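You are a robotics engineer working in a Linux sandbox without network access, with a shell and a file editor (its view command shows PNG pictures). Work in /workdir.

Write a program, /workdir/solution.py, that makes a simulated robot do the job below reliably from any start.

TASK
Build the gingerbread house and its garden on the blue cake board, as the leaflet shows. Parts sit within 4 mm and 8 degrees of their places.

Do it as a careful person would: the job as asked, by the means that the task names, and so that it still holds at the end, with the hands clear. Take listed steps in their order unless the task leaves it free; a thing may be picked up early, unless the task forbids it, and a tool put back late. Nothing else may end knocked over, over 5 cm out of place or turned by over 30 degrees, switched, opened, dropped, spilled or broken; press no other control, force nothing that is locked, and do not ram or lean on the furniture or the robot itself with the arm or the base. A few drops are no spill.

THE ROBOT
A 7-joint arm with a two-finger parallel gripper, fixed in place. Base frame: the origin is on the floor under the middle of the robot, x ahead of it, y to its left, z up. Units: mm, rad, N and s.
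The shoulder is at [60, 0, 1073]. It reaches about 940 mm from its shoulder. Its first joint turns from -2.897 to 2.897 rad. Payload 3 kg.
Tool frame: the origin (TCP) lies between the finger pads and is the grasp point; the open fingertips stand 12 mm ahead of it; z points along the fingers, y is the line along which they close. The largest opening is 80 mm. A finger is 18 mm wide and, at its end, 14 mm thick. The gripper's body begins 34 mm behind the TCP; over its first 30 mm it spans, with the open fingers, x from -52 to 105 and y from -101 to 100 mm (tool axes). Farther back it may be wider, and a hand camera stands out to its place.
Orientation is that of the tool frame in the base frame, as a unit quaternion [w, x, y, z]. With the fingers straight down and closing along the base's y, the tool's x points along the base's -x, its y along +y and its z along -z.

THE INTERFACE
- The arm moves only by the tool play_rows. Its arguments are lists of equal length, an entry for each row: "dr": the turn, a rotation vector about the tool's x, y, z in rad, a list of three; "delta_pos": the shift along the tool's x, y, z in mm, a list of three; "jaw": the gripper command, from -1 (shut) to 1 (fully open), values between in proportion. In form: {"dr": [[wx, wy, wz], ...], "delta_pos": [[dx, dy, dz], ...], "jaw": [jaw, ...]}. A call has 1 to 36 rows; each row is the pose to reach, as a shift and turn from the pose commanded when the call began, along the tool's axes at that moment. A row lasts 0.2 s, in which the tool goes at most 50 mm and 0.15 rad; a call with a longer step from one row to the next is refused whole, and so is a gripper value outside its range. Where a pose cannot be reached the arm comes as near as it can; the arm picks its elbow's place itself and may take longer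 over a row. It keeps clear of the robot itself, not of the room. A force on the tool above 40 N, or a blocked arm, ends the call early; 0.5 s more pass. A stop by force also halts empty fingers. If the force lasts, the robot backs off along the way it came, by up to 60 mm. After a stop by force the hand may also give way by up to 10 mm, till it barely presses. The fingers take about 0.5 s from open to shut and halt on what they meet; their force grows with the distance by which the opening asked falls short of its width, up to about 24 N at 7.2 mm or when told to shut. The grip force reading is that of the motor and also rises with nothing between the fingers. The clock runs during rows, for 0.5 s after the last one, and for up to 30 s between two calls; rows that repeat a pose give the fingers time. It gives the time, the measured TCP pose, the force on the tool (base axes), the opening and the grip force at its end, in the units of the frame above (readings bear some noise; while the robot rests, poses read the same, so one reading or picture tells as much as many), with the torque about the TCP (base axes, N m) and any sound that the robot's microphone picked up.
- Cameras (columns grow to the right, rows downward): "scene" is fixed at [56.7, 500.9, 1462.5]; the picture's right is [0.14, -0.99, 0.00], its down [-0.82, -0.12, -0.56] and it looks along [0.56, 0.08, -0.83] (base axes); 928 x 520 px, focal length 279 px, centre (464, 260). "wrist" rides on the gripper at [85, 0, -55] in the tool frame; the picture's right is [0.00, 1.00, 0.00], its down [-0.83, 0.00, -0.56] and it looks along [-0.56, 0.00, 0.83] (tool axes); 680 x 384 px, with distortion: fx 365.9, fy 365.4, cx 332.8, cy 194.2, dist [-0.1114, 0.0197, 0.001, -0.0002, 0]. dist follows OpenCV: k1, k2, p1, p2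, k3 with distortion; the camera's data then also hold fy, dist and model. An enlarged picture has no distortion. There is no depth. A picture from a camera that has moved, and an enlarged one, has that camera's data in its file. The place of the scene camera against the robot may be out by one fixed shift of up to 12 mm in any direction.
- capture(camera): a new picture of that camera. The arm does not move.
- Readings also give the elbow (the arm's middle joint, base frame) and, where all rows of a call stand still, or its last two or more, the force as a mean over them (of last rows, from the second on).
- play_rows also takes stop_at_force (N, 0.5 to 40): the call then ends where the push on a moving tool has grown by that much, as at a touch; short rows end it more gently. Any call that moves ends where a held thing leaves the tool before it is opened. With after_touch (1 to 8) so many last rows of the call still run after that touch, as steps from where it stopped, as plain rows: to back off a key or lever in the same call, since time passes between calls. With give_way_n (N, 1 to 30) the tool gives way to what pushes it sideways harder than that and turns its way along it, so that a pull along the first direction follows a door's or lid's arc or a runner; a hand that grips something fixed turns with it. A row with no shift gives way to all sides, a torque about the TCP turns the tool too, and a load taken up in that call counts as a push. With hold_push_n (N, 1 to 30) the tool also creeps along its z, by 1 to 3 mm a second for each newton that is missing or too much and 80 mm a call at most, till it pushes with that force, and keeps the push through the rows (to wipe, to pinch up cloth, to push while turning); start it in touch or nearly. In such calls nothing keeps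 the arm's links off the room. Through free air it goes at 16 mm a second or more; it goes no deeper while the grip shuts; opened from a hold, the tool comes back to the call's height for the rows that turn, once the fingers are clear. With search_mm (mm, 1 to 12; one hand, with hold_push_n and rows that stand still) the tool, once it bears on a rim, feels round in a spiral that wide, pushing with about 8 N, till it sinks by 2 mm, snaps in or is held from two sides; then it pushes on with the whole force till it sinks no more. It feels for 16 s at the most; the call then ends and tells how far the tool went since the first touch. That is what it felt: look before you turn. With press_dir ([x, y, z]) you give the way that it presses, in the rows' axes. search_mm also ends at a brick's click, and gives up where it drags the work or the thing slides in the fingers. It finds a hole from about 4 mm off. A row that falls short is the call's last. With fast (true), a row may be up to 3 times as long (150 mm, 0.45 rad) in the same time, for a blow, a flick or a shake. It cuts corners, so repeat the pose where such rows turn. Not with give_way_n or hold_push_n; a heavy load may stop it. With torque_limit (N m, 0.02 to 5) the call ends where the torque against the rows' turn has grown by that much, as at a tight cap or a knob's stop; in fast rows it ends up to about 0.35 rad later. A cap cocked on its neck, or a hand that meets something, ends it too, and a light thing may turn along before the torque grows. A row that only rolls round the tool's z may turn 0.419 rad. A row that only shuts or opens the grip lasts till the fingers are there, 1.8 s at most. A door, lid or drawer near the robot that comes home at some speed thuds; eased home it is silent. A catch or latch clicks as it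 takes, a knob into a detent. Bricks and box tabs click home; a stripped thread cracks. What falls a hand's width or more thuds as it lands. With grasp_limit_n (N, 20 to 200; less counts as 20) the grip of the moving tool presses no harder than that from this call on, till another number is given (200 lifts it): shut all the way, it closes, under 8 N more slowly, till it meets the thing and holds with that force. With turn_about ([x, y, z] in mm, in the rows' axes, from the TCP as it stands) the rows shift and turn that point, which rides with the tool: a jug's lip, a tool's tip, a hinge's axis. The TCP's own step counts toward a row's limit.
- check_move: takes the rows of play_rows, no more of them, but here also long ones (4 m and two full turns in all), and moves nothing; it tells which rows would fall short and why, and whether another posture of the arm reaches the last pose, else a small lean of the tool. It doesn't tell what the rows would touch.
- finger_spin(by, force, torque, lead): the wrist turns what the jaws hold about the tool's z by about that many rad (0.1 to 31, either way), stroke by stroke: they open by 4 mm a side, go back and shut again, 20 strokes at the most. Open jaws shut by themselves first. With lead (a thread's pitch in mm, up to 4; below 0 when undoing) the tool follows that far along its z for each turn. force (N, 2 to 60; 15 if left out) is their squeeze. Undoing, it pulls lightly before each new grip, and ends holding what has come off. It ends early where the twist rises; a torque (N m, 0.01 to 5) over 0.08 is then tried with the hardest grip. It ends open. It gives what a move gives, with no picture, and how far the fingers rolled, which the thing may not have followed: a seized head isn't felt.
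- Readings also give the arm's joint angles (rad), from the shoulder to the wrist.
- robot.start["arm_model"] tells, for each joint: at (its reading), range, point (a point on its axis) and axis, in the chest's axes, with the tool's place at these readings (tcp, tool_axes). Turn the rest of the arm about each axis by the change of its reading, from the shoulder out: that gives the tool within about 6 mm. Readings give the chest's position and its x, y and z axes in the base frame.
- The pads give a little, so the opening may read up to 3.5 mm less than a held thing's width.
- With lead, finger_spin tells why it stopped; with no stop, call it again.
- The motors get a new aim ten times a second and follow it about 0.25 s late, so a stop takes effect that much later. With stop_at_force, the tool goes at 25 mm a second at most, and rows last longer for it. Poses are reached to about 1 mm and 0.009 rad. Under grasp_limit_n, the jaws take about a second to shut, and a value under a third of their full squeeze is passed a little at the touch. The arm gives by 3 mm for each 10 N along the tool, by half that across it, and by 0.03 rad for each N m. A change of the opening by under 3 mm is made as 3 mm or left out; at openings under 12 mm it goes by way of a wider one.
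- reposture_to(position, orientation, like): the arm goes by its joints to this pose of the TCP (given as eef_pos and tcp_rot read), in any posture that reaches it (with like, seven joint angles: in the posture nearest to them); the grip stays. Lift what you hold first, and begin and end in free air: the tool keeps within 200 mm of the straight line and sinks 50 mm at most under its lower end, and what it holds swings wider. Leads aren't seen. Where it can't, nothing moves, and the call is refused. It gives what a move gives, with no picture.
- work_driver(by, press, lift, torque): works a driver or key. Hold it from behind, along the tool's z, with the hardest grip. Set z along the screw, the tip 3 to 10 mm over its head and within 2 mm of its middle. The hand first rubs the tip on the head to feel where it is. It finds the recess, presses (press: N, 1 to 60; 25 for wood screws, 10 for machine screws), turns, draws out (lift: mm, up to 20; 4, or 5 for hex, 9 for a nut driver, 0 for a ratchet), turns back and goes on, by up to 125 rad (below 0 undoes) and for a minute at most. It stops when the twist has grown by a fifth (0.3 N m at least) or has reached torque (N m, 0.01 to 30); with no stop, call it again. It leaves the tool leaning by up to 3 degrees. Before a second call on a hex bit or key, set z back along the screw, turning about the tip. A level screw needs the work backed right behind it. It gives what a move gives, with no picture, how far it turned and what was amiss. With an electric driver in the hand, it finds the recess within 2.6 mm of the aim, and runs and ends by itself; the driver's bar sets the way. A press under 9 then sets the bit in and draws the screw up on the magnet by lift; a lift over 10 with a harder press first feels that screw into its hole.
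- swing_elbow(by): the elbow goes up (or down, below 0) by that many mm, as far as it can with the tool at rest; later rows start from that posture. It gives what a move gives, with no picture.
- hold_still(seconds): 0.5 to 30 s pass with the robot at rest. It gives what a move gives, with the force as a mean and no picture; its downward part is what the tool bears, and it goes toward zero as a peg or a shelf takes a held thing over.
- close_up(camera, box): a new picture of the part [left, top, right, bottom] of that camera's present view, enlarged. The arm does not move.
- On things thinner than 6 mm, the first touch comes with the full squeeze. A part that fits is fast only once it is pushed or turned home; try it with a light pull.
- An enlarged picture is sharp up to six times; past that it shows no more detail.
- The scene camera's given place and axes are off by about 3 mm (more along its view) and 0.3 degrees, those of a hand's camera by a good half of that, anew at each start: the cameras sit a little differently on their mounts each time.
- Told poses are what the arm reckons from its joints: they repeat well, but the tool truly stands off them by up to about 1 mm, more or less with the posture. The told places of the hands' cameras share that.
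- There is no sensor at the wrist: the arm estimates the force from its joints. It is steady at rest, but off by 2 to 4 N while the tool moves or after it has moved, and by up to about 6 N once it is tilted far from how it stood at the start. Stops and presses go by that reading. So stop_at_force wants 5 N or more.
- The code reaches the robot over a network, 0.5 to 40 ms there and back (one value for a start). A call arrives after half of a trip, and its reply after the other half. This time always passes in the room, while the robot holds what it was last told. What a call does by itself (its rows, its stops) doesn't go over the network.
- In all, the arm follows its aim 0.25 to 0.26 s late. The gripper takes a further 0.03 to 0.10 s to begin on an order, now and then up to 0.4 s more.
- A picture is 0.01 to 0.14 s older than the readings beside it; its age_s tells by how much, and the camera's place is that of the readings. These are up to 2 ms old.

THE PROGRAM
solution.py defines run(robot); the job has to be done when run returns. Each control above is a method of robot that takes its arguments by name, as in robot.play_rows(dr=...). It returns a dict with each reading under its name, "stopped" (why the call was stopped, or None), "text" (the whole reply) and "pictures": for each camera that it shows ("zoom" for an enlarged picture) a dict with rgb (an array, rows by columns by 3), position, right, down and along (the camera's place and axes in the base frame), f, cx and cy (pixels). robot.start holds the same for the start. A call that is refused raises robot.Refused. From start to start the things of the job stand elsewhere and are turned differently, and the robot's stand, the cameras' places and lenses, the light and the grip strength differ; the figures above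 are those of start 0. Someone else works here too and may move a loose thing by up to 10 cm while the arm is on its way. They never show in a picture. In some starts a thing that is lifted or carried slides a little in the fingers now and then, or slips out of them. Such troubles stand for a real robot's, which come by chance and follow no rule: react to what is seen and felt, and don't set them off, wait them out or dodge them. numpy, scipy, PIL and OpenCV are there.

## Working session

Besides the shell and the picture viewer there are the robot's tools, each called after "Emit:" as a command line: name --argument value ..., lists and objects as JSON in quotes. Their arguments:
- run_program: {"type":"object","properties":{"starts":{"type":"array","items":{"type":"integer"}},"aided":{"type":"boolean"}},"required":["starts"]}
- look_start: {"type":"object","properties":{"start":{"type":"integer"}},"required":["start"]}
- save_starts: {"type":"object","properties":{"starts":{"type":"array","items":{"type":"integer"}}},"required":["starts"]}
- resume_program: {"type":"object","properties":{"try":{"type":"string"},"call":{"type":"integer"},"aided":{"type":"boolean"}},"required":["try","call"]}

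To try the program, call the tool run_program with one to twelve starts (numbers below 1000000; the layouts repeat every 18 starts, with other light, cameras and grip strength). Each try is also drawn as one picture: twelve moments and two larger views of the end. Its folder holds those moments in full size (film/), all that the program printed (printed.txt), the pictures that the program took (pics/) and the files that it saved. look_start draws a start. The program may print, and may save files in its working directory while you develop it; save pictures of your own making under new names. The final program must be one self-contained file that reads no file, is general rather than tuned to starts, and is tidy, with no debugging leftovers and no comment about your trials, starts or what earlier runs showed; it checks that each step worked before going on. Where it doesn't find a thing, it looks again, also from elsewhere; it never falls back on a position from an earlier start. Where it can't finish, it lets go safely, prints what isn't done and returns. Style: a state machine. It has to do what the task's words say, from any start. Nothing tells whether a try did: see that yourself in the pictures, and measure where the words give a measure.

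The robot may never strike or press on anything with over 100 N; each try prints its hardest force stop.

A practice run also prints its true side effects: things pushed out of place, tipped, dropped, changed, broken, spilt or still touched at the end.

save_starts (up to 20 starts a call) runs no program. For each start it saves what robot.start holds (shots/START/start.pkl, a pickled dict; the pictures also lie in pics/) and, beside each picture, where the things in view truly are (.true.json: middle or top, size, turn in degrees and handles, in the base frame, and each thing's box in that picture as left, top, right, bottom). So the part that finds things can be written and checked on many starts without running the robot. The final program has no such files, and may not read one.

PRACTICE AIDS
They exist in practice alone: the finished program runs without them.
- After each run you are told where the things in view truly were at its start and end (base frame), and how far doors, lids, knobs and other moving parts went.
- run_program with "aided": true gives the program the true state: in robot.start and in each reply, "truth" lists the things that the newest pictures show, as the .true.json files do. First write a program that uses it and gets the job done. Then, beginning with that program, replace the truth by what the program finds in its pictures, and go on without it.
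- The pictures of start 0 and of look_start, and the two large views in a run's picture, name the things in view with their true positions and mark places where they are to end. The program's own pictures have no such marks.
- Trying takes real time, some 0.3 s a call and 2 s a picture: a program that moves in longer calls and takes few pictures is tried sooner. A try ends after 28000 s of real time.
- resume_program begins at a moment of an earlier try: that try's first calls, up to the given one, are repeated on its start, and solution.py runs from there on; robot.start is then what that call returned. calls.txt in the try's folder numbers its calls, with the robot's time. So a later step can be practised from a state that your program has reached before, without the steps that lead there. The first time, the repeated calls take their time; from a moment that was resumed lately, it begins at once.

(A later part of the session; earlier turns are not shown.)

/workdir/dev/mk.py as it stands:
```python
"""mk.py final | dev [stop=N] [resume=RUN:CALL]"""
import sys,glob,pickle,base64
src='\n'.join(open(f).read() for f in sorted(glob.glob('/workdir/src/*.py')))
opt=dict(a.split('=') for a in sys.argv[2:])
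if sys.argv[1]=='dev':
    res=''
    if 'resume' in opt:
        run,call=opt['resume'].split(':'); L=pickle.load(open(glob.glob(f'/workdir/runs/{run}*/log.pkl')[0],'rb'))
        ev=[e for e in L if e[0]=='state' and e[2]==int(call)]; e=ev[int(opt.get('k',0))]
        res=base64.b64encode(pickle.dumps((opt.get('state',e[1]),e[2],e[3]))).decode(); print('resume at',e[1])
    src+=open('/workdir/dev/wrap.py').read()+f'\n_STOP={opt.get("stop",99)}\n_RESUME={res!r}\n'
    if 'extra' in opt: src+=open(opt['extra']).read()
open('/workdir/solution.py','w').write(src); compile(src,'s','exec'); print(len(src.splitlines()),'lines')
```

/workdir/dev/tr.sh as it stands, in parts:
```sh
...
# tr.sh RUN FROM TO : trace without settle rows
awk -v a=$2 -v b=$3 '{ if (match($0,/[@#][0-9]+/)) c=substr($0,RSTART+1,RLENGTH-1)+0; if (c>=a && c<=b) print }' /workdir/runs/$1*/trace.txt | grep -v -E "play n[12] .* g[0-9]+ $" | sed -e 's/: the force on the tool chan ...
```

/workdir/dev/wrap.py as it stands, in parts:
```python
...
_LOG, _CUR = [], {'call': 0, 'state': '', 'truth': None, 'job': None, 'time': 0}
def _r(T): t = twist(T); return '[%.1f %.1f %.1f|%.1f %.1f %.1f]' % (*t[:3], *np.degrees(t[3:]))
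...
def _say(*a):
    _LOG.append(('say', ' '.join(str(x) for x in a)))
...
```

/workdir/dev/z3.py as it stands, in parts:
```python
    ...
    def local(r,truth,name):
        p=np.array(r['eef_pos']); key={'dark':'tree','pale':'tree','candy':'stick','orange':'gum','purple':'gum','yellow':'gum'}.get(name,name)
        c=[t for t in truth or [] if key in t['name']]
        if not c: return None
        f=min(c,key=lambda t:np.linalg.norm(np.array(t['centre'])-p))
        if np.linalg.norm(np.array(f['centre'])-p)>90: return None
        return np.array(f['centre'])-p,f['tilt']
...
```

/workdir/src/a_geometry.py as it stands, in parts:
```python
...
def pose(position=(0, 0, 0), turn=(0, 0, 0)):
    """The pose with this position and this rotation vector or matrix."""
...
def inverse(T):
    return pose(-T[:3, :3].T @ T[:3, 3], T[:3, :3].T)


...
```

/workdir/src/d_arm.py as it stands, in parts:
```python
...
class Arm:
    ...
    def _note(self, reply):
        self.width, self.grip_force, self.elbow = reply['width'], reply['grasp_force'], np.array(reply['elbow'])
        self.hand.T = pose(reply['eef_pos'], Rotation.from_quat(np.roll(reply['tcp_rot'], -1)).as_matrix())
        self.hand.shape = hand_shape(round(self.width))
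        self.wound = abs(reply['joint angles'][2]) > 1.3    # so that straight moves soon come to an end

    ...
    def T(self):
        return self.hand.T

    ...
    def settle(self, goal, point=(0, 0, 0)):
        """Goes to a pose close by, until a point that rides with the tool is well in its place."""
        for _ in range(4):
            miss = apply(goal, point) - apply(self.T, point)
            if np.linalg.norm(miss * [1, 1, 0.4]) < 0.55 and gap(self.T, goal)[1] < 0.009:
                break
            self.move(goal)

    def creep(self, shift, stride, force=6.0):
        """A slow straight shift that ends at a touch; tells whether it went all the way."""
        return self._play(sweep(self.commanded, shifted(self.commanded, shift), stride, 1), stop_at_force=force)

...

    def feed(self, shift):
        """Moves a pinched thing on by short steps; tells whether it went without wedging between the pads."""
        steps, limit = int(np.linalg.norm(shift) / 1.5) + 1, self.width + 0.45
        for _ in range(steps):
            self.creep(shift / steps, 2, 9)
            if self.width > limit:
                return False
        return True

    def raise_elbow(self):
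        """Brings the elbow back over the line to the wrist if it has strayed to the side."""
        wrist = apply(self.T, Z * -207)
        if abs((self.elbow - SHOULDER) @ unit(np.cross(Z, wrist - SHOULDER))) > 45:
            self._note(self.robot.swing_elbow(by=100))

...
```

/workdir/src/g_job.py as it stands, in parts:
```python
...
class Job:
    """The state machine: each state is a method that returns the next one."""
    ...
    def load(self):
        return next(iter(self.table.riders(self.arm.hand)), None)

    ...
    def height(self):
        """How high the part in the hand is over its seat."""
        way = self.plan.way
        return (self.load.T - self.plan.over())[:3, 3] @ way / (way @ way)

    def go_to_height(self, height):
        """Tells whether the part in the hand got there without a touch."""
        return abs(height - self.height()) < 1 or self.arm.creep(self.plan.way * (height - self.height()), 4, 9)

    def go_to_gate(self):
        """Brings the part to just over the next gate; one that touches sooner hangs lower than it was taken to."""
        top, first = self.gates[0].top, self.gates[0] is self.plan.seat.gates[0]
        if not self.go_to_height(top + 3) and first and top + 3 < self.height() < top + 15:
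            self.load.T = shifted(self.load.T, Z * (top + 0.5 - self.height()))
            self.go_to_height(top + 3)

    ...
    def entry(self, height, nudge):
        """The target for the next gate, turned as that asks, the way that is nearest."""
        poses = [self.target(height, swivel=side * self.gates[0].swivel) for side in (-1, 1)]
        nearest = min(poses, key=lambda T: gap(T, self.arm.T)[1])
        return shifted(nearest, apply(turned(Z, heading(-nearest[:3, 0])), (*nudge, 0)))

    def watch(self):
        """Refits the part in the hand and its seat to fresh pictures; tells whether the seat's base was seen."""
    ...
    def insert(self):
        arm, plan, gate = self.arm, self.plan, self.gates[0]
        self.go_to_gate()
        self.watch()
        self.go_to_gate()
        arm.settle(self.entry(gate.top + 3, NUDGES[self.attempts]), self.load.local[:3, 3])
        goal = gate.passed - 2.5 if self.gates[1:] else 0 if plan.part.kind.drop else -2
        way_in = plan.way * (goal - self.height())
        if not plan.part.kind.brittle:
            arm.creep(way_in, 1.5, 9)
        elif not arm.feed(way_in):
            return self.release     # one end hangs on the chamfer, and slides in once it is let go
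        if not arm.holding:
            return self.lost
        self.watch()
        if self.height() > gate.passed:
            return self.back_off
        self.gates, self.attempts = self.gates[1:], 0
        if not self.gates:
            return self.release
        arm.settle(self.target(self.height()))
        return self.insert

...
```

```bash
cd /workdir; for r in 245 258 262 267 212 239; do echo "=== $r"; awk '/OFFSET/{on=1} on{print} /^(CHECK|LOST|BACK_OFF)/{on=0}' runs/048_start$r/trace.txt | grep -v short | sed 's/ play / /; s/the force on the tool changed.*//' | cut -c1-110 | grep -v "fit board" | head -34; done
```

```text
=== 245
  OFFSET 1.8
   #131 n2 d[-0.3, 2.7, -0.2] f[0.9, -0.7, 1.6] w60.0 g2 
   #132 n2 d[0.2, -0.2, -0.2] f[0.3, 0.0, 1.6] w60.0 g2 
   #133 n1 d[-0.0, -0.0, 1.4] f[0.1, -0.2, 2.0] w60.0 g2 
   #134 n1 d[-0.0, -0.0, 1.4] f[-0.1, -0.2, 2.4] w60.0 g1 
   #135 n1 d[-0.0, -0.0, 1.4] f[-0.3, -0.3, 2.6] w60.0 g2 
   #136 n1 d[-0.0, -0.0, 1.4] f[-0.6, -0.4, 3.0] w60.0 g2 
   #137 n1 d[-0.0, -0.0, 1.4] f[1.1, -1.6, 3.7] w60.1 g2 
   #138 n1 d[-0.0, -0.0, 1.4] f[2.5, -2.7, 4.4] w60.1 g2 
   #139 n1 d[-0.0, -0.0, 1.4] f[2.9, -3.4, 4.4] w60.4 g3 
   #140 n1 d[-0.0, -0.0, 1.4] f[3.2, -3.4, 4.7] w60.8 g4 
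RELEASE @140 t244 real505 fence off [0.1 -0.0 3.3|0.2 -0.1 0.0]
   #141 n3 d[0.0, 0.0, 0.0] f[-0.6, 0.1, 1.6] w74.4 g0 
   #142 n8 d[0.2, 0.1, -31.8] f[-0.7, -0.5, 0.6] w74.4 g0 
CHECK @142 t249 real513 fence off [0.0 0.0 0.0|0.0 -0.0 -0.0]
  OFFSET -2.4
   #192 n2 d[0.4, -3.3, -0.6] f[-0.4, 0.3, 1.1] w59.8 g1 
   #193 n1 d[-0.0, -0.0, 1.4] f[-0.3, 0.1, 1.5] w59.8 g2 
   #194 n1 d[-0.0, -0.0, 1.4] f[-0.1, 0.1, 1.7] w59.8 g1 
   #195 n1 d[-0.0, -0.0, 1.4] f[0.0, 0.2, 1.8] w59.8 g2 
   #196 n1 d[-0.0, -0.0, 1.4] f[-0.9, 1.0, 2.3] w59.8 g2 
   #197 n1 d[-0.0, -0.0, 1.4] f[-2.2, 1.7, 3.7] w60.0 g2 
   #198 n1 d[-0.0, -0.0, 1.4] f[-2.8, 1.3, 3.6] w60.1 g2 
   #199 n1 d[-0.0, -0.0, 1.4] f[-2.4, 1.2, 3.7] w60.1 g2 
   #200 n1 d[-0.0, -0.0, 1.4] f[-3.2, 1.6, 3.7] w60.0 g2 
   #201 n1 d[-0.0, -0.0, 1.4] f[-2.1, 0.4, 3.3] w60.0 g2 
  held fence [202, 203] as 0.36 best 0.90 MOVED [-0.1 -0.2 -7.0|0.3 0.6 -0.2]  err[0.3, -0.7, 2.2] 0 t0
BACK_OFF @203 t322 real651 
  OFFSET -2.4
   #210 n2 d[0.2, -0.5, 0.1] f[0.4, -0.4, 1.4] w60.0 g2 
   #211 n2 d[0.0, -0.1, -0.1] f[0.5, -0.5, 0.9] w60.0 g2 
   #212 n2 d[0.1, 0.2, -0.1] f[0.5, -0.4, 0.9] w60.0 g2 
   #213 n2 d[0.1, 0.2, -0.1] f[0.7, -0.5, 1.2] w60.0 g2 
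   #214 n1 d[-0.0, -0.0, 1.3] f[0.7, -0.6, 1.4] w60.0 g2 
=== 258
  OFFSET 1.8
   #130 n2 d[-0.6, 1.4, -0.1] f[-2.0, -1.2, -3.0] w60.0 g1 
   #131 n1 d[-0.0, 0.0, 1.4] f[-0.2, -2.1, -2.3] w60.0 g1 
   #132 n1 d[-0.0, 0.0, 1.4] f[-0.2, -1.9, -1.2] w60.0 g2 
   #133 n1 d[-0.0, 0.0, 1.4] f[0.1, -2.4, -1.0] w60.0 g1 
   #134 n1 d[-0.0, 0.0, 1.4] f[1.2, -3.5, 0.2] w60.0 g2 
   #135 n1 d[-0.0, 0.0, 1.4] f[2.6, -5.2, 2.5] w60.2 g2 
   #136 n1 d[-0.0, 0.0, 1.4] f[2.3, -5.5, 1.6] w60.5 g2 
RELEASE @136 t243 real510 fence off [0.4 -0.2 6.3|-0.2 0.2 -0.2]
   #137 n3 d[0.0, 0.0, 0.0] f[-0.6, -2.6, -1.2] w74.2 g0 
   #138 n8 d[0.8, -0.2, -31.8] f[0.4, -1.2, -4.0] w74.2 g0 
CHECK @138 t247 real517 fence off [0.0 0.0 0.0|0.0 -0.0 -0.0]
  OFFSET 1.8
   #201 n2 d[-0.4, 2.4, -0.5] f[0.2, -4.2, -1.7] w60.0 g1 
   #202 n1 d[-0.0, 0.0, 1.4] f[0.4, -3.7, -0.4] w60.0 g2 
   #203 n1 d[-0.0, 0.0, 1.4] f[0.0, -3.0, -0.3] w60.0 g1 
   #204 n1 d[-0.0, 0.0, 1.4] f[-0.3, -2.7, -0.7] w60.0 g2 
   #205 n1 d[-0.0, 0.0, 1.4] f[0.3, -3.2, -0.3] w60.0 g1 
   #206 n1 d[-0.0, 0.0, 1.4] f[0.0, -4.7, 2.7] w60.2 g2 
   #207 n1 d[-0.0, 0.0, 1.4] f[1.2, -5.3, 2.6] w60.2 g2 
   #208 n1 d[-0.0, 0.0, 1.4] f[1.8, -5.0, 2.4] w60.3 g2 
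   #209 n1 d[-0.0, 0.0, 1.4] f[-1.0, -0.9, -1.8] w59.5 g0 stopped in row 1: the held thing left the tool; the 
   #210 n1 d[-0.0, 0.0, 1.4] f[-1.1, -0.9, -0.8] w59.5 g0 
LOST @210 t371 real749 
  OFFSET 1.8
   #287 n2 d[-0.4, 1.9, -0.4] f[-1.5, -2.6, -0.3] w59.8 g1 
   #288 n2 d[-0.2, 0.3, -0.3] f[-1.0, -2.2, -0.6] w59.8 g2 
   #289 n1 d[-0.0, 0.0, 1.5] f[-0.8, -3.1, -0.5] w59.8 g1 
   #290 n1 d[-0.0, 0.0, 1.5] f[-1.4, -2.3, -0.9] w59.8 g1 
   #291 n1 d[-0.0, 0.0, 1.5] f[-1.6, -3.4, -1.6] w59.8 g1 
   #292 n1 d[-0.0, 0.0, 1.5] f[-0.4, -4.7, -2.0] w60.0 g2 
   #293 n1 d[-0.0, 0.0, 1.5] f[0.6, -5.7, 0.1] w60.2 g2 
   #294 n1 d[-0.0, 0.0, 1.5] f[0.6, -5.7, 1.4] w60.2 g2 
   #295 n1 d[-0.0, 0.0, 1.5] f[1.6, -4.9, 1.8] w60.3 g2 
=== 262
  OFFSET 1.8
   #153 n2 d[-0.2, 1.3, 0.4] f[-0.8, -0.3, 0.9] w59.9 g2 
   #154 n2 d[-0.0, 0.2, -0.1] f[-0.7, -0.7, 0.9] w59.9 g2 
   #155 n1 d[-0.0, -0.0, 1.4] f[-0.9, -1.0, 0.6] w59.9 g2 
   #156 n1 d[-0.0, -0.0, 1.4] f[-0.8, -0.3, 0.5] w59.9 g3 
   #157 n1 d[-0.0, -0.0, 1.4] f[-1.0, -0.8, 1.0] w59.9 g2 
   #158 n1 d[-0.0, -0.0, 1.4] f[-0.3, -0.9, 1.8] w59.9 g3 
   #159 n1 d[-0.0, -0.0, 1.4] f[0.4, -0.3, 1.6] w59.9 g3 
   #160 n1 d[-0.0, -0.0, 1.4] f[1.8, 0.8, 2.8] w60.2 g3 
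   #161 n1 d[-0.0, -0.0, 1.4] f[1.6, 2.5, 2.6] w60.2 g3 
   #162 n1 d[-0.0, -0.0, 1.4] f[-0.2, -0.5, 0.4] w59.4 g0 stopped in row 1: the held thing left the tool; the 
   #163 n1 d[-0.0, -0.0, 1.4] f[0.5, -0.4, -0.1] w59.4 g0 
LOST @163 t268 real538 
  OFFSET 1.8
   #257 n2 d[-0.4, 2.1, -0.9] f[1.5, 0.6, 0.9] w59.9 g2 
   #258 n1 d[-0.0, 0.0, 1.4] f[1.7, 0.0, 1.2] w59.9 g2 
   #259 n1 d[-0.0, 0.0, 1.4] f[1.7, -0.3, 1.1] w59.9 g2 
   #260 n1 d[-0.0, 0.0, 1.4] f[1.4, -0.3, 1.0] w59.9 g2 
   #261 n1 d[-0.0, 0.0, 1.4] f[1.3, 0.0, 1.5] w59.9 g2 
   #262 n1 d[-0.0, 0.0, 1.4] f[2.5, 1.7, 3.5] w59.9 g3 
   #263 n1 d[-0.0, 0.0, 1.4] f[4.7, 2.7, 3.5] w60.2 g3 
   #264 n1 d[-0.0, 0.0, 1.4] f[5.2, 3.4, 3.8] w60.5 g4 
RELEASE @264 t426 real814 fence off [0.6 -0.3 5.6|0.0 0.3 -0.3]
   #265 n3 d[0.0, 0.0, 0.0] f[1.5, 0.5, 1.2] w74.2 g0 
   #266 n8 d[0.5, -0.2, -31.8] f[1.7, 1.5, 1.6] w74.2 g0 
CHECK @266 t431 real823 fence off [0.0 0.0 0.0|-0.0 -0.0 0.0]
  OFFSET 1.8
   #329 n2 d[0.9, 0.9, -0.3] f[1.4, -1.3, 0.3] w59.9 g3 
   #330 n2 d[-0.0, 0.2, 0.2] f[1.5, -1.4, 0.4] w59.9 g2 
   #331 n2 d[-0.1, 0.2, -0.0] f[2.7, -1.7, 0.9] w59.9 g2 
   #332 n1 d[-0.0, -0.0, 1.4] f[2.7, -1.9, 0.8] w59.9 g2 
   #333 n1 d[-0.0, -0.0, 1.4] f[2.5, -2.0, 1.1] w59.9 g2 
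   #334 n1 d[-0.0, -0.0, 1.4] f[2.7, -2.2, 1.6] w59.9 g3 
   #335 n1 d[-0.0, -0.0, 1.4] f[3.5, -1.8, 2.5] w59.9 g2 
=== 267
  OFFSET 1.8
   #172 n1 d[-0.0, -0.0, 1.5] f[0.1, -0.4, -0.5] w59.9 g3 
   #173 n1 d[-0.0, -0.0, 1.5] f[-0.2, -0.4, 0.4] w59.9 g2 
   #174 n1 d[-0.0, -0.0, 1.5] f[0.8, -0.2, -0.6] w59.9 g3 
   #175 n1 d[-0.0, -0.0, 1.5] f[1.4, 0.2, 1.1] w59.9 g3 
   #176 n1 d[-0.0, -0.0, 1.5] f[1.7, -0.7, 0.4] w59.9 g3 
   #177 n1 d[-0.0, -0.0, 1.5] f[1.5, -1.8, 0.3] w60.1 g3 
   #178 n1 d[-0.0, -0.0, 1.5] f[2.9, -3.0, 3.2] w60.1 g3 
   #179 n1 d[-0.0, -0.0, 1.5] f[3.3, -3.4, 2.0] w60.5 g4 
RELEASE @179 t292 real600 fence off [0.0 -0.0 3.2|-0.4 -0.1 0.2]
   #180 n3 d[0.0, 0.0, 0.0] f[0.5, 0.4, -0.6] w74.4 g0 
   #181 n8 d[0.2, 0.0, -31.8] f[0.6, 0.0, -1.2] w74.4 g0 
CHECK @181 t296 real606 fence off [0.0 0.0 0.0|0.0 -0.0 0.0]
  OFFSET -2.4
   #307 n2 d[-0.3, -1.1, -0.5] f[1.0, 0.8, -0.7] w59.9 g2 
   #308 n1 d[0.0, 0.0, 1.4] f[0.6, 0.6, 0.0] w59.9 g2 
   #309 n1 d[0.0, 0.0, 1.4] f[1.0, 1.2, 0.0] w59.9 g3 
   #310 n1 d[0.0, 0.0, 1.4] f[1.2, 0.7, -1.1] w59.9 g3 
   #311 n1 d[0.0, 0.0, 1.4] f[0.2, -0.1, -0.1] w60.1 g2 
   #312 n1 d[0.0, 0.0, 1.4] f[-1.6, 1.8, 1.8] w60.1 g2 
   #313 n1 d[0.0, 0.0, 1.4] f[-2.1, 2.2, 1.1] w60.2 g3 
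   #314 n1 d[0.0, 0.0, 1.4] f[-2.4, 1.5, 1.6] w60.5 g5 
RELEASE @314 t493 real932 fence off [-0.9 -0.5 4.7|0.3 -0.0 0.1]
   #315 n3 d[0.0, 0.0, 0.0] f[-0.2, 0.1, -1.3] w74.4 g0 crash
   #316 n8 d[-0.1, -0.0, -31.8] f[1.3, 0.9, 0.0] w74.4 g0 
CHECK @316 t497 real942 fence off [-0.0 0.0 0.0|0.0 0.0 0.0]
=== 212
  OFFSET 1.8
   #141 n2 d[-0.0, 1.5, 0.5] f[-1.0, 0.2, 0.6] w60.1 g2 
   #142 n1 d[-0.0, 0.0, 1.4] f[-0.8, 0.3, 0.4] w60.1 g2 
   #143 n1 d[-0.0, 0.0, 1.4] f[-0.1, 0.3, 0.6] w60.1 g2 
   #144 n1 d[-0.0, 0.0, 1.4] f[0.2, 0.7, 0.1] w60.1 g1 
   #145 n1 d[-0.0, 0.0, 1.4] f[-1.0, -0.1, 1.1] w60.1 g1 
   #146 n1 d[-0.0, 0.0, 1.4] f[0.6, 1.5, 2.6] w60.1 g2 
   #147 n1 d[-0.0, 0.0, 1.4] f[1.8, 2.5, 2.2] w60.3 g2 
   #148 n1 d[-0.0, 0.0, 1.4] f[2.3, 3.2, 2.5] w60.3 g3 
   #149 n1 d[-0.0, 0.0, 1.4] f[-0.3, -0.8, 1.1] w59.4 g0 stopped in row 1: the held thing left the tool; the c
   #150 n1 d[-0.0, 0.0, 1.4] f[0.3, 0.1, 1.8] w59.4 g0 
LOST @150 t269 real537 
  OFFSET 1.8
   #230 n2 d[1.8, 0.4, -0.2] f[-0.2, -0.9, 1.8] w59.8 g2 
   #231 n1 d[0.0, 0.0, 1.4] f[0.0, -1.3, 1.6] w59.8 g2 
   #232 n1 d[0.0, 0.0, 1.4] f[0.0, -1.4, 1.4] w59.8 g2 
   #233 n1 d[0.0, 0.0, 1.4] f[0.6, -0.9, 1.1] w59.8 g2 
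   #234 n1 d[0.0, 0.0, 1.4] f[-0.7, -0.9, 1.2] w59.8 g2 
   #235 n1 d[0.0, 0.0, 1.4] f[1.1, 0.5, 2.8] w60.1 g2 
   #236 n1 d[0.0, 0.0, 1.4] f[0.8, 1.4, 1.9] w60.3 g3 
RELEASE @236 t412 real785 fence off [0.7 -0.3 5.8|0.2 0.4 -0.2]
   #237 n3 d[0.0, 0.0, 0.0] f[-1.0, -1.1, 1.7] w74.1 g0 
   #238 n8 d[-0.1, -0.1, -31.8] f[-0.5, 0.8, 1.4] w74.1 g0 
CHECK @238 t415 real790 fence off [0.0 0.0 0.0|0.0 -0.0 -0.0]
=== 239
  OFFSET 1.8
   #155 n2 d[0.2, 1.6, 0.1] f[-0.2, 1.2, 1.3] w60.0 g2 
   #156 n2 d[0.1, -0.2, -0.1] f[-0.8, 0.8, 1.1] w60.0 g2 
   #157 n2 d[0.2, -0.2, -0.0] f[-1.3, 1.0, 0.6] w60.0 g2 
   #158 n2 d[0.2, 0.1, 0.0] f[-1.4, 0.9, 0.5] w60.0 g1 
   #159 n1 d[-0.0, -0.0, 1.4] f[-1.4, 1.1, 0.7] w60.0 g2 
   #160 n1 d[-0.0, -0.0, 1.4] f[-1.2, 1.8, 1.9] w60.0 g2 
   #161 n1 d[-0.0, -0.0, 1.4] f[-1.2, 2.2, 1.6] w60.0 g2 
   #162 n1 d[-0.0, -0.0, 1.4] f[-0.5, 2.6, 1.5] w60.0 g2 
   #163 n1 d[-0.0, -0.0, 1.4] f[1.1, 0.5, 3.5] w60.1 g2 
   #164 n1 d[-0.0, 0.0, 1.4] f[1.9, 0.4, 2.8] w60.2 g2 
   #165 n1 d[-0.0, 0.0, 1.4] f[0.9, 0.0, 3.8] w60.4 g3 
   #166 n1 d[-0.0, 0.0, 1.4] f[1.0, 0.3, 3.8] w60.6 g4 
RELEASE @166 t277 real589 fence off [-0.2 -0.6 4.4|-0.5 -0.0 -0.0]
   #167 n3 d[0.0, 0.0, 0.0] f[-1.2, 2.6, 0.4] w73.6 g0 
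   #168 n8 d[0.6, 0.0, -31.8] f[-2.0, 1.1, -0.8] w73.6 g0 
CHECK @168 t281 real596 fence off [0.0 0.0 0.0|0.0 0.0 -0.0]
  OFFSET 1.8
   #232 n2 d[-0.0, 1.2, 0.9] f[-2.4, 0.5, 0.1] w60.0 g1 
   #233 n1 d[0.0, 0.0, 1.3] f[-2.2, 1.0, 0.3] w60.0 g2 
   #234 n1 d[0.0, 0.0, 1.3] f[-1.3, 0.9, 0.5] w60.0 g2 
   #235 n1 d[0.0, 0.0, 1.3] f[-1.1, 0.5, 0.4] w60.0 g2 
   #236 n1 d[0.0, 0.0, 1.3] f[-0.8, 0.3, 0.8] w60.0 g2 
   #237 n1 d[0.0, 0.0, 1.3] f[0.7, -0.7, 2.1] w60.2 g2 
   #238 n1 d[0.0, 0.0, 1.3] f[1.3, -2.2, 2.4] w60.2 g3 
   #239 n1 d[0.0, 0.0, 1.3] f[1.0, -1.3, 2.5] w60.3 g3 
   #240 n1 d[0.0, 0.0, 1.3] f[1.4, -2.5, 3.5] w60.5 g3 
RELEASE @240 t401 real807 fence off [0.1 -0.2 3.6|0.2 0.1 -0.5]
   #241 n3 d[0.0, 0.0, 0.0] f[-0.7, 0.4, -0.1] w74.0 g0 
   #242 n8 d[-0.8, -0.1, -31.8] f[-0.5, 0.1, -2.1] w74.0 g0 
CHECK @242 t404 real813 fence off [-0.0 -0.0 -0.0|0.0 -0.0 0.0]
  OFFSET -2.4
   #315 n2 d[0.2, -1.9, -0.6] f[-0.2, 0.4, -0.1] w60.0 g2 
   #316 n2 d[-0.2, -0.2, 0.1] f[-0.1, 0.4, -0.2] w60.0 g2 
```

```bash
cd /workdir; cat > /tmp/p2.py <<'E'
import sys; sys.path.insert(0,'/workdir/dev'); from sub import sub
import re
s=open('/workdir/src/d_arm.py').read()
a=s.index("    def feed(self, shift):"); b=s.index("    def raise_elbow")
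s=s[:a]+'''    def feed(self, shift):
        """Moves a pinched thing on by short steps, and gives way to whatever pushes it against a pad."""
        steps, side = int(np.linalg.norm(shift) / 1.1) + 1, self.T[:3, 1]
        for step in range(steps):
            self.creep(shift / steps, 2)
            if step < 3:
                unloaded = self.force @ side
            for _ in range(3):
                push = self.force @ side - unloaded
                if abs(push) > 1.7:
                    self.creep(side * np.copysign(0.5, push), 2)

'''+s[b:]
open('/workdir/src/d_arm.py','w').write(s)
sub('d_arm',"""        self.width, self.grip_force, self.elbow = reply['width'], reply['grasp_force'], np.array(reply['elbow'])
""","""        self.width, self.grip_force = reply['width'], reply['grasp_force']
        self.force, self.elbow = np.array(reply['force']), np.array(reply['elbow'])
""")
sub('g_job',"""        if not plan.part.kind.brittle:
            arm.creep(way_in, 1.5, 9)
        elif not arm.feed(way_in):
            return self.release     # one end hangs on the chamfer, and slides in once it is let go
""","""        if plan.part.kind.brittle:
            arm.feed(way_in)
        else:
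            arm.creep(way_in, 1.5, 9)
""")
E
python3 /tmp/p2.py
cat > dev/ex17.py <<'E'

_steps0=leaflet_steps
def leaflet_steps(board):
    s=_steps0(board); return [s[8]]
_insert0=Job.insert
def insert(self):
    arm,plan,gate=self.arm,self.plan,self.gates[0]
    if self.attempts==0 and plan.seat in self.seats:
        for off in (0,0.7,-0.7,1.3,-1.3,0,1.9,-1.9,2.4,-2.4):
            self.go_to_height(gate.top+7); self.watch(); self.go_to_gate()
            arm.settle(self.entry(gate.top+3,(0,0))@pose(Y*off),self.load.local[:3,3])
            _say('  OFFSET',off,'h %.1f'%self.height()); T0=arm.T
            arm.feed(plan.way*(0-self.height()))
            if not arm.holding: _say('  BROKE'); _CUR['dead']=1; break
            _say('  END',_r(inverse(T0)@arm.T)); self.watch(); _say('  DONE h %.1f'%self.height())
        if _CUR.get('dead'): return None
        self.go_to_height(gate.top+7)
    return _insert0(self)
Job.insert=insert
Job.seek=lambda self: None
E
python3 dev/mk.py dev extra=dev/ex17.py
cat > dev/z6.py <<'E'
import pickle,sys,glob,numpy as np
from scipy.spatial.transform import Rotation as R
for d in sorted(glob.glob(f'/workdir/runs/{sys.argv[1]}_*')):
    L=pickle.load(open(d+'/log.pkl','rb')); on=False; print(d[-8:])
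    for e in L:
        if e[0]=='say':
            if 'OFFSET' in e[1]: on=True; out=[e[1][9:].split()[0].rjust(4)+':']; k=0; w0=None; wm=0
            elif on and ('END' in e[1] or 'BROKE' in e[1]): on=False; out.append('w+%.1f'%(wm-w0)+e[1].split('|')[0])
            elif 'DONE' in e[1]: print(*out,e[1][6:]); out=[]
            if 'BROKE' in e[1]: print(*out)
        if e[0]=='call' and on and e[2]=='play_rows':
            r=e[4]; y=R.from_quat(np.roll(r['tcp_rot'],-1)).as_matrix()[:,1]; f=np.array(r['force'])@y; dp=e[3]['delta_pos'][-1]
            if w0 is None: w0=r['width']; f0=f
            wm=max(wm,r['width'])
            out.append(('>' if dp[1]>0.3 else '<' if dp[1]<-0.3 else '')+'%.1f'%(f-f0))
E
```

```text
2336 lines
```

Emit:
run_program --starts '[245,258,262,212]' --aided true

```text
start 245: the program ran to its end; ended at 273 s after 249 calls; force stops 0; side effects: house fence0 broken; picture: runs/049_start245/film.png
truly, at the start (base frame, mm): cake board middle [540.0, 401.0, 754.0], turned -42.0 degrees; gingerbread gable middle [380.0, 658.0, 802.0], turned -40.0 degrees; gingerbread wall middle [288.0, 667.0, 779.0], turned -40.0 degrees; gingerbread roof middle [801.0, 299.0, 757.0], turned -47.0 degrees; dark tree biscuit middle [201.0, 601.0, 785.0], turned -40.0 degrees; pale tree biscuit middle [236.0, 642.0, 789.0], turned -40.0 degrees; fence wafer middle [167.0, 560.0, 767.0], turned -40.0 degrees; candy stick middle [330.0, 493.0, 778.0], turned -40.0 degrees; gingerbread gable middle [384.0, 725.0, 802.0], turned -40.0 degrees; gingerbread wall middle [374.0, 595.0, 779.0], turned -40.0 degrees; gingerbread roof middle [877.0, 219.0, 757.0], turned -47.0 degrees; dark tree biscuit middle [270.0, 543.0, 785.0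], turned -40.0 degrees; pale tree biscuit middle [304.0, 584.0, 789.0], turned -40.0 degrees; fence wafer middle [236.0, 502.0, 767.0], turned -40.0 degrees; candy stick middle [364.0, 533.0, 778.0], turned -40.0 degrees; chocolate door middle [296.0, 452.0, 773.0], turned -40.0 degrees
truly, at the end (base frame, mm): cake board middle [540.0, 401.0, 754.0], turned -42.0 degrees; gingerbread gable middle [380.0, 658.0, 802.0], turned -40.0 degrees; gingerbread wall middle [288.0, 667.0, 779.0], turned -40.0 degrees; gingerbread roof middle [801.0, 299.0, 757.0], turned -47.0 degrees; dark tree biscuit middle [201.0, 601.0, 785.0], turned -40.0 degrees; pale tree biscuit middle [236.0, 642.0, 789.0], turned -40.0 degrees; fence wafer middle [-11879.0, 353.0, -59983.0], turned 138.0 degrees; candy stick middle [330.0, 493.0, 778.0], turned -40.0 degrees; gingerbread gable middle [384.0, 725.0, 802.0], turned -40.0 degrees; gingerbread wall middle [374.0, 595.0, 779.0], turned -40.0 degrees; gingerbread roof middle [877.0, 219.0, 757.0], turned -47.0 degrees; dark tree biscuit middle [270.0, 543.0, 785.0], turned -40.0 degrees; pale tree biscuit middle [304.0, 584.0, 789.0], turned -40.0 degrees; fence wafer middle [236.0, 502.0, 767.0], turned -40.0 degrees; candy stick middle [364.0, 533.0, 778.0], turned -40.0 degrees; chocolate door middle [296.0, 452.0, 773.0], turned -40.0 degrees
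real 581 s, sim 273 s, calls 249

start 258: the program ran to its end; ended at 188 s after 141 calls; force stops 0; side effects: house fence1 broken; picture: runs/049_start258/film.png
truly, at the start (base frame, mm): cake board middle [476.0, 472.0, 754.0], turned -47.0 degrees; gingerbread gable middle [331.0, 740.0, 802.0], turned -42.0 degrees; gingerbread wall middle [239.0, 751.0, 779.0], turned -42.0 degrees; gingerbread roof middle [708.0, 345.0, 757.0], turned -42.0 degrees; dark tree biscuit middle [151.0, 687.0, 785.0], turned -42.0 degrees; pale tree biscuit middle [186.0, 727.0, 789.0], turned -42.0 degrees; fence wafer middle [115.0, 648.0, 767.0], turned -42.0 degrees; candy stick middle [276.0, 576.0, 778.0], turned -42.0 degrees; gingerbread gable middle [336.0, 806.0, 802.0], turned -42.0 degrees; gingerbread wall middle [323.0, 676.0, 779.0], turned -42.0 degrees; gingerbread roof middle [789.0, 270.0, 757.0], turned -42.0 degrees; dark tree biscuit middle [218.0, 628.0, 785.0], turned -42.0 degrees; pale tree biscuit middle [253.0, 667.0, 789.0], turned -42.0 degrees; fence wafer middle [183.0, 588.0, 767.0], turned -42.0 degrees; candy stick middle [311.0, 615.0, 778.0], turned -42.0 degrees; chocolate door middle [241.0, 536.0, 773.0], turned -42.0 degrees
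truly, at the end (base frame, mm): cake board middle [476.0, 472.0, 754.0], turned -48.0 degrees; gingerbread gable middle [331.0, 740.0, 802.0], turned -42.0 degrees; gingerbread wall middle [239.0, 751.0, 779.0], turned -42.0 degrees; gingerbread roof middle [708.0, 345.0, 757.0], turned -42.0 degrees; dark tree biscuit middle [151.0, 687.0, 785.0], turned -42.0 degrees; pale tree biscuit middle [186.0, 727.0, 789.0], turned -42.0 degrees; fence wafer middle [115.0, 648.0, 767.0], turned -42.0 degrees; candy stick middle [276.0, 576.0, 778.0], turned -42.0 degrees; gingerbread gable middle [336.0, 806.0, 802.0], turned -42.0 degrees; gingerbread wall middle [323.0, 676.0, 779.0], turned -42.0 degrees; gingerbread roof middle [789.0, 270.0, 757.0], turned -42.0 degrees; dark tree biscuit middle [218.0, 628.0, 785.0], turned -42.0 degrees; pale tree biscuit middle [253.0, 667.0, 789.0], turned -42.0 degrees; fence wafer middle [-16192.0, 4666.0, -59983.0], turned 132.0 degrees; candy stick middle [311.0, 615.0, 778.0], turned -42.0 degrees; chocolate door middle [241.0, 536.0, 773.0], turned -42.0 degrees
real 396 s, sim 188 s, calls 141

start 262: the program ran to its end; ended at 262 s after 244 calls; force stops 0; side effects: house fence0 broken; picture: runs/049_start262/film.png
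truly, at the start (base frame, mm): cake board middle [568.0, 442.0, 754.0], turned 42.0 degrees; gingerbread gable middle [435.0, 695.0, 802.0], turned -53.0 degrees; gingerbread wall middle [347.0, 723.0, 779.0], turned -53.0 degrees; gingerbread roof middle [819.0, 305.0, 757.0], turned -46.0 degrees; dark tree biscuit middle [248.0, 679.0, 785.0], turned -53.0 degrees; pale tree biscuit middle [290.0, 711.0, 789.0], turned -53.0 degrees; fence wafer middle [205.0, 647.0, 767.0], turned -53.0 degrees; candy stick middle [349.0, 545.0, 778.0], turned -53.0 degrees; gingerbread gable middle [453.0, 758.0, 802.0], turned -53.0 degrees; gingerbread wall middle [414.0, 634.0, 779.0], turned -53.0 degrees; gingerbread roof middle [895.0, 226.0, 757.0], turned -46.0 degrees; dark tree biscuit middle [302.0, 607.0, 785.0], turned -53.0 degrees; pale tree biscuit middle [344.0, 639.0, 789.0], turned -53.0 degrees; fence wafer middle [259.0, 575.0, 767.0], turned -53.0 degrees; candy stick middle [391.0, 577.0, 778.0], turned -53.0 degrees; chocolate door middle [306.0, 513.0, 773.0], turned -53.0 degrees
truly, at the end (base frame, mm): cake board middle [568.0, 442.0, 754.0], turned 42.0 degrees; gingerbread gable middle [435.0, 695.0, 802.0], turned -53.0 degrees; gingerbread wall middle [347.0, 723.0, 779.0], turned -53.0 degrees; gingerbread roof middle [819.0, 305.0, 757.0], turned -46.0 degrees; dark tree biscuit middle [248.0, 679.0, 785.0], turned -53.0 degrees; pale tree biscuit middle [290.0, 711.0, 789.0], turned -53.0 degrees; fence wafer middle [-11843.0, 390.0, -59983.0], turned -138.0 degrees; candy stick middle [349.0, 545.0, 778.0], turned -53.0 degrees; gingerbread gable middle [453.0, 758.0, 802.0], turned -53.0 degrees; gingerbread wall middle [414.0,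 634.0, 779.0], turned -53.0 degrees; gingerbread roof middle [895.0, 226.0, 757.0], turned -46.0 degrees; dark tree biscuit middle [302.0, 607.0, 785.0], turned -53.0 degrees; pale tree biscuit middle [344.0, 639.0, 789.0], turned -53.0 degrees; fence wafer middle [259.0, 575.0, 767.0], turned -53.0 degrees; candy stick middle [391.0, 577.0, 778.0], turned -53.0 degrees; chocolate door middle [306.0, 513.0, 773.0], turned -53.0 degrees
real 583 s, sim 262 s, calls 244

start 212: the program ran to its end; ended at 175 s after 118 calls; force stops 0; side effects: house fence0 broken; picture: runs/049_start212/film.png
truly, at the start (base frame, mm): cake board middle [455.0, 456.0, 754.0], turned 52.0 degrees; gingerbread gable middle [287.0, 687.0, 802.0], turned -46.0 degrees; gingerbread wall middle [196.0, 704.0, 779.0], turned -46.0 degrees; gingerbread roof middle [677.0, 316.0, 757.0], turned -45.0 degrees; dark tree biscuit middle [103.0, 647.0, 785.0], turned -46.0 degrees; pale tree biscuit middle [141.0, 684.0, 789.0], turned -46.0 degrees; fence wafer middle [65.0, 610.0, 767.0], turned -46.0 degrees; candy stick middle [221.0, 527.0, 778.0], turned -46.0 degrees; gingerbread gable middle [296.0, 752.0, 802.0], turned -46.0 degrees; gingerbread wall middle [274.0, 624.0, 779.0], turned -46.0 degrees; gingerbread roof middle [754.0, 237.0, 757.0], turned -45.0 degrees; dark tree biscuit middle [166.0, 583.0, 785.0], turned -46.0 degrees; pale tree biscuit middle [204.0, 620.0, 789.0], turned -46.0 degrees; fence wafer middle [128.0, 545.0, 767.0], turned -46.0 degrees; candy stick middle [259.0, 564.0, 778.0], turned -46.0 degrees; chocolate door middle [183.0, 490.0, 773.0], turned -46.0 degrees
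truly, at the end (base frame, mm): cake board middle [455.0, 456.0, 754.0], turned 52.0 degrees; gingerbread gable middle [287.0, 687.0, 802.0], turned -46.0 degrees; gingerbread wall middle [196.0, 704.0, 779.0], turned -46.0 degrees; dark tree biscuit middle [103.0, 647.0, 785.0], turned -46.0 degrees; pale tree biscuit middle [141.0, 684.0, 789.0], turned -46.0 degrees; fence wafer middle [-11986.0, 388.0, -59983.0], turned -128.0 degrees; candy stick middle [221.0, 527.0, 778.0], turned -46.0 degrees; gingerbread gable middle [296.0, 752.0, 802.0], turned -46.0 degrees; gingerbread wall middle [274.0, 624.0, 779.0], turned -46.0 degrees; dark tree biscuit middle [166.0, 583.0, 785.0], turned -46.0 degrees; pale tree biscuit middle [204.0, 620.0, 789.0], turned -46.0 degrees; fence wafer middle [128.0, 545.0, 767.0], turned -46.0 degrees; candy stick middle [259.0, 564.0, 778.0], turned -46.0 degrees; chocolate door middle [183.0, 490.0, 773.0], turned -46.0 degrees; biscuit chimney middle [562.0, 288.0, 765.0], turned 156.0 degrees; gumdrop middle [493.0, 254.0, 751.0], turned -36.0 degrees
real 362 s, sim 175 s, calls 118
```

```bash
cd /workdir; ./py z6.py 049
```

```text
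start212
   0: 0.0 0.3 1.0 1.2 0.9 0.7 -0.5 0.0 0.2 0.4 0.0 0.0 w+0.0  END [-0.1 -0.1 13.2  h -0.2
 0.7: 0.0 0.2 1.4 1.3 2.2 2.9 2.1 2.4 1.9 1.9 1.6 w+0.0  END [-0.0 -0.3 11.5  h 0.2
-0.7: 0.0 -0.1 0.4 0.2 -0.8 0.0 1.0 1.9 -0.2 -0.0 -0.9 -0.6 w+0.2  BROKE
start245
   0: 0.0 0.3 0.4 0.1 0.3 0.3 0.4 0.2 0.2 0.1 0.1 0.6 w+0.0  END [-0.4 0.1 12.9  h -0.3
 0.7: 0.0 -0.0 0.4 0.1 0.1 0.4 0.4 0.4 0.2 0.1 -0.1 -0.1 w+0.0  END [-0.2 -0.4 12.9  h -0.3
-0.7: 0.0 0.2 -0.0 -0.0 -0.3 -0.4 -0.4 -0.5 -0.2 -0.2 -0.6 -0.7 w+0.0  END [-0.3 0.1 13.0  h -0.3
 1.3: 0.0 0.1 0.2 0.1 -0.0 -0.2 -0.4 -0.1 0.1 0.4 0.4 0.6 w+0.0  END [-0.6 0.2 13.0  h -0.2
-1.3: 0.0 -0.1 0.1 -0.1 0.3 1.2 1.5 2.5 >2.6 >1.5 1.1 2.3 >0.8 0.8 0.5 w+0.8  END [-0.2 1.6 13.4  h 1.9
   0: 0.0 0.0 -0.1 -0.1 -0.2 -0.6 0.3 0.2 -0.2 -0.4 -0.2 -0.3 w+0.0  END [-0.1 0.1 12.2  h 0.8
 1.9: 0.0 0.2 0.4 0.8 0.3 -0.0 -1.3 -1.0 -1.7 <-1.9 <-2.2 <-0.8 -0.2 0.4 0.5 1.2 w+0.0  END [-0.1 -1.6 13.0  h -0.1
-1.9: 0.0 0.0 0.0 0.0 0.6 2.0 >0.4 0.1 -0.2 -0.4 -0.6 -0.7 -0.3 w+0.0  END [0.3 0.4 11.5  h -0.0
 2.4: 0.0 0.4 0.5 0.6 0.9 0.7 0.7 1.2 1.2 1.2 1.2 1.1 w+0.0  BROKE
start258
   0: 0.0 0.7 -0.5 1.5 >1.4 >0.3 0.3 0.4 0.9 0.2 -0.8 -0.4 -0.1 w+0.2  END [-0.2 0.3 11.5  h 0.8
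 0.7: 0.0 -0.7 0.2 -1.1 0.2 -1.4 -1.8 <-1.9 <-0.9 -1.4 -1.1 -0.7 -2.4 <-0.4 -0.8 w+0.8  END [0.0 -2.3 11.6  h 2.4
-0.7: 0.0 -0.6 -0.2 -0.9 -0.3 -0.1 1.3 1.3 0.7 0.9 1.1 1.4 w+0.2  END [1.8 0.2 12.6  h -0.3
 1.3: 0.0 -0.1 -0.4 -0.1 0.6 -1.0 -2.8 <-2.9 <0.9 0.7 -1.3 -0.1 -0.9 -0.5 w+0.7  BROKE
start262
   0: 0.0 -0.0 0.2 0.1 0.2 0.2 0.5 0.3 0.0 0.0 0.3 0.7 w+0.0  END [-0.1 -0.3 13.4  h -0.4
 0.7: 0.0 -0.1 0.5 0.3 -0.0 -0.4 -1.1 -1.1 -1.2 -3.3 <-1.3 <-1.0 0.7 -0.0 w+0.0  END [0.2 -1.0 12.2  h -0.0
-0.7: 0.0 0.7 0.7 1.2 0.5 1.0 0.9 1.1 1.7 1.2 1.0 1.0 w+0.0  END [-0.2 -0.2 13.4  h -0.3
 1.3: 0.0 0.1 -0.0 -0.0 -0.1 -0.0 -2.3 <-0.6 0.4 0.3 0.4 0.8 0.9 w+0.0  END [0.2 -0.4 12.1  h 0.1
-1.3: 0.0 -0.2 -0.3 0.0 0.6 0.2 -0.7 -0.6 -0.7 -0.4 -0.9 -0.9 w+0.0  END [0.5 -0.4 11.5  h 0.7
   0: 0.0 -0.2 -0.2 -0.5 -0.3 -0.7 -0.8 -0.9 -0.7 -0.9 -0.8 -0.6 w+0.0  END [0.3 -0.3 11.9  h 0.5
 1.9: 0.0 0.8 1.5 1.4 -0.8 <0.4 0.1 -1.4 <-0.8 <-0.1 -0.1 -0.8 <-1.6 <1.3 2.0 2.3 2.1 w+0.6  END [-0.1 -1.9 13.2  h 0.5
-1.9: 0.0 -0.5 -0.6 -0.2 -0.5 -0.0 -0.3 -0.5 -0.1 -0.5 0.2 1.2 >1.5 >-0.1 w+0.0  END [1.9 1.1 13.4  h -0.5
 2.4: 0.0 0.1 0.3 -0.1 0.2 0.2 -1.0 -0.5 -0.6 -0.4 -0.2 w+1.1  BROKE
```

```bash
cd /workdir; for r in 212 245 258 262; do echo "== $r"; grep -v short runs/049_start$r/trace.txt | tail -22 | sed 's/ play n1 / /; s/the force on the tool changed.*//' | cut -c1-130| grep -v "fit board"; done
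```

```text
== 212
   #99 play n5 d[0.2, -0.0, -16.3] f[0.5, 0.4, 1.7] w60.1 g2 
  held fence [100, 101] as 0.86 best 0.87   err[0.1, -2.2, 1.6] 0 t1
   #102 d[-0.0, 0.0, 3.4] f[0.7, -0.5, 1.2] w60.1 g2 
   #103 play n2 d[-0.3, -1.4, 0.4] f[-0.3, 0.4, 0.6] w60.1 g2 
   #104 play n2 d[0.3, -0.2, 0.3] f[1.1, 0.9, 1.9] w60.1 g3 
   #105 play n2 d[-0.2, 0.2, -0.3] f[0.4, 0.7, 0.8] w60.1 g2 
   #106 play n2 d[-0.1, -0.3, 0.2] f[0.4, -1.4, 2.2] w60.1 g2 
  OFFSET -0.7 h 12.8
   #107 d[-0.0, -0.0, 1.1] f[0.4, -1.3, 1.7] w60.1 g3 
   #108 d[-0.0, -0.0, 1.1] f[0.2, -1.0, 0.9] w60.1 g2 
   #109 d[-0.0, -0.0, 1.1] f[-0.4, -1.2, 0.9] w60.1 g2 
   #110 d[-0.0, -0.0, 1.1] f[0.0, -1.2, 0.5] w60.1 g3 
   #111 d[-0.0, -0.0, 1.1] f[1.0, -0.7, 1.1] w60.1 g3 
   #112 d[-0.0, -0.0, 1.1] f[0.5, -1.4, 3.1] w60.1 g2 
   #113 d[-0.0, -0.0, 1.1] f[0.0, -2.3, 3.3] w60.3 g2 
   #114 d[-0.0, -0.0, 1.1] f[-0.4, -3.1, 3.7] w60.3 g4 
   #115 d[-0.0, -0.0, 1.1] f[0.2, -0.9, -0.3] w59.4 g0 stopped in row 1: the held thing left the tool; the commanded pose is now t
   #116 d[-0.0, -0.0, 1.1] f[0.2, -1.1, -0.1] w59.4 g0 
   #117 d[-0.0, -0.0, 1.1] f[0.5, -0.3, 0.3] w59.4 g0 
   #118 d[-0.0, -0.0, 1.1] f[0.8, -0.9, 0.0] w59.4 g0 
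  BROKE
== 245
   #230 play n5 d[-0.5, 0.4, -16.5] f[-0.4, -0.1, -0.5] w60.0 g1 
  held fence [231, 232] as 0.87 best 0.90   err[-0.0, -0.9, 1.9] 0 t1
   #233 play n2 d[0.1, -0.1, 4.0] f[-0.5, -0.3, 0.7] w60.0 g1 
   #234 play n2 d[-0.4, 3.6, -0.0] f[0.2, -1.0, 0.4] w60.0 g2 
   #235 play n2 d[0.2, -0.2, -0.1] f[0.2, -0.9, 0.4] w60.0 g2 
   #236 play n2 d[0.1, -0.2, -0.1] f[-0.1, -0.5, 0.3] w60.0 g2 
   #237 play n2 d[-0.3, 0.2, -0.1] f[-0.1, -1.0, 0.2] w60.0 g1 
  OFFSET 2.4 h 12.4
   #238 d[0.0, -0.0, 1.0] f[0.5, -0.7, 0.7] w60.0 g1 
   #239 d[0.0, -0.0, 1.0] f[0.3, -0.3, 1.0] w60.0 g1 
   #240 d[0.0, -0.0, 1.0] f[0.3, -0.2, 1.2] w60.0 g2 
   #241 d[0.0, -0.0, 1.0] f[0.0, -0.3, 1.1] w60.0 g2 
   #242 d[0.0, -0.0, 1.0] f[-0.1, -0.1, 2.5] w60.0 g2 
   #243 d[0.0, -0.0, 1.0] f[-0.2, -0.5, 4.0] w60.0 g1 
   #244 d[0.0, -0.0, 1.0] f[-0.2, -0.6, 5.7] w60.0 g1 
   #245 d[0.0, -0.0, 1.0] f[-1.1, -0.9, 8.3] w60.0 g1 
   #246 d[0.0, -0.0, 1.0] f[-1.0, -0.5, 0.9] w59.5 g0 stopped in row 1: the held thing left the tool; the commanded pose is now th
   #247 d[0.0, -0.0, 1.0] f[-0.7, -0.3, 0.8] w59.5 g0 
   #248 d[0.0, -0.0, 1.0] f[-0.8, -0.3, 1.2] w59.5 g0 
   #249 d[0.0, -0.0, 1.0] f[-0.6, -0.3, 1.6] w59.5 g0 
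  BROKE
== 258
  DONE h -0.3
   #123 play n5 d[-0.9, -0.0, -16.8] f[-1.0, -1.0, -4.3] w59.8 g2 
  held fence [124, 125] as 0.87 best 0.89   err[-0.3, 0.3, 1.7] 0 t0
   #126 d[0.2, 0.0, 3.8] f[-1.3, -0.8, -1.9] w59.8 g2 
   #127 play n2 d[-0.3, 2.2, 0.3] f[0.4, -2.2, -1.8] w59.8 g2 
  OFFSET 1.3 h 13.0
   #128 d[0.1, 0.0, 1.1] f[-0.5, -2.3, -1.1] w59.8 g2 
   #129 d[0.1, 0.0, 1.1] f[-0.3, -2.3, -0.5] w59.8 g2 
   #130 d[0.1, 0.0, 1.1] f[-0.2, -2.6, -0.6] w59.8 g2 
   #131 d[0.1, 0.0, 1.1] f[-0.6, -2.5, -0.3] w59.8 g2 
   #132 d[0.1, 0.0, 1.1] f[-1.0, -2.0, -0.3] w60.0 g2 
   #133 d[0.1, 0.0, 1.1] f[-0.3, -3.5, 0.4] w60.0 g2 
   #134 d[0.1, 0.0, 1.1] f[0.4, -5.3, 2.1] w60.2 g3 
   #135 d[0.0, -0.5, -0.0] f[1.0, -4.9, 2.7] w60.2 g3 
   #136 d[0.0, -0.5, -0.0] f[-1.6, -2.1, 1.6] w60.2 g4 
   #137 d[0.1, 0.0, 1.1] f[-1.4, -2.2, 2.9] w60.2 g3 
   #138 d[0.1, 0.0, 1.1] f[0.5, -3.1, 2.5] w60.5 g4 
   #139 d[0.1, 0.0, 1.1] f[-0.6, -2.6, -0.9] w59.2 g0 stopped in row 1: the held thing left the tool; the commanded pose is now th
   #140 d[0.1, 0.0, 1.1] f[-0.3, -3.4, -0.6] w59.2 g0 
   #141 d[0.1, 0.0, 1.1] f[-0.3, -2.8, -1.2] w59.2 g0 
  BROKE
== 262
  END [1.9 1.1 13.4|-0.0 -0.1 0.0]
  held fence [227, 228] as 0.87 best 0.88   err[0.2, -0.3, 0.5] -1 t1
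  DONE h -0.5
   #229 play n5 d[-0.8, -0.1, -17.0] f[3.0, -1.5, 1.8] w60.2 g3 
  held fence [230, 231] as 0.86 best 0.92   err[0.4, -0.6, 0.6] -1 t1
   #232 d[0.2, 0.0, 3.5] f[2.5, -0.7, 1.2] w60.2 g4 
   #233 play n2 d[-0.3, 2.8, 0.6] f[2.3, 0.1, 1.0] w60.2 g3 
  OFFSET 2.4 h 12.0
   #234 d[0.1, 0.0, 1.1] f[2.5, -0.2, 1.0] w60.2 g2 
   #235 d[0.1, 0.0, 1.1] f[1.9, 0.3, 0.5] w60.2 g3 
   #236 d[0.1, 0.0, 1.1] f[1.9, 0.0, 0.7] w60.2 g3 
   #237 d[0.1, 0.0, 1.1] f[2.2, 0.3, 1.1] w60.2 g3 
   #238 d[0.1, 0.0, 1.1] f[1.8, 0.2, 3.0] w60.2 g3 
   #239 d[0.1, 0.0, 1.1] f[1.7, 0.4, 4.6] w60.2 g3 
   #240 d[0.1, 0.0, 1.1] f[2.8, 0.9, 3.5] w60.5 g4 
   #241 d[0.1, 0.0, 1.1] f[2.1, 1.0, 3.9] w60.8 g6 
   #242 d[0.1, 0.0, 1.1] f[2.0, 1.3, 4.1] w61.3 g7 
   #243 d[0.1, 0.0, 1.1] f[2.3, 0.6, 1.0] w59.4 g0 stopped in row 1: the held thing left the tool; the commanded pose is now the m
   #244 d[0.1, 0.0, 1.1] f[2.1, 0.6, 0.5] w59.4 g0 
  BROKE
```

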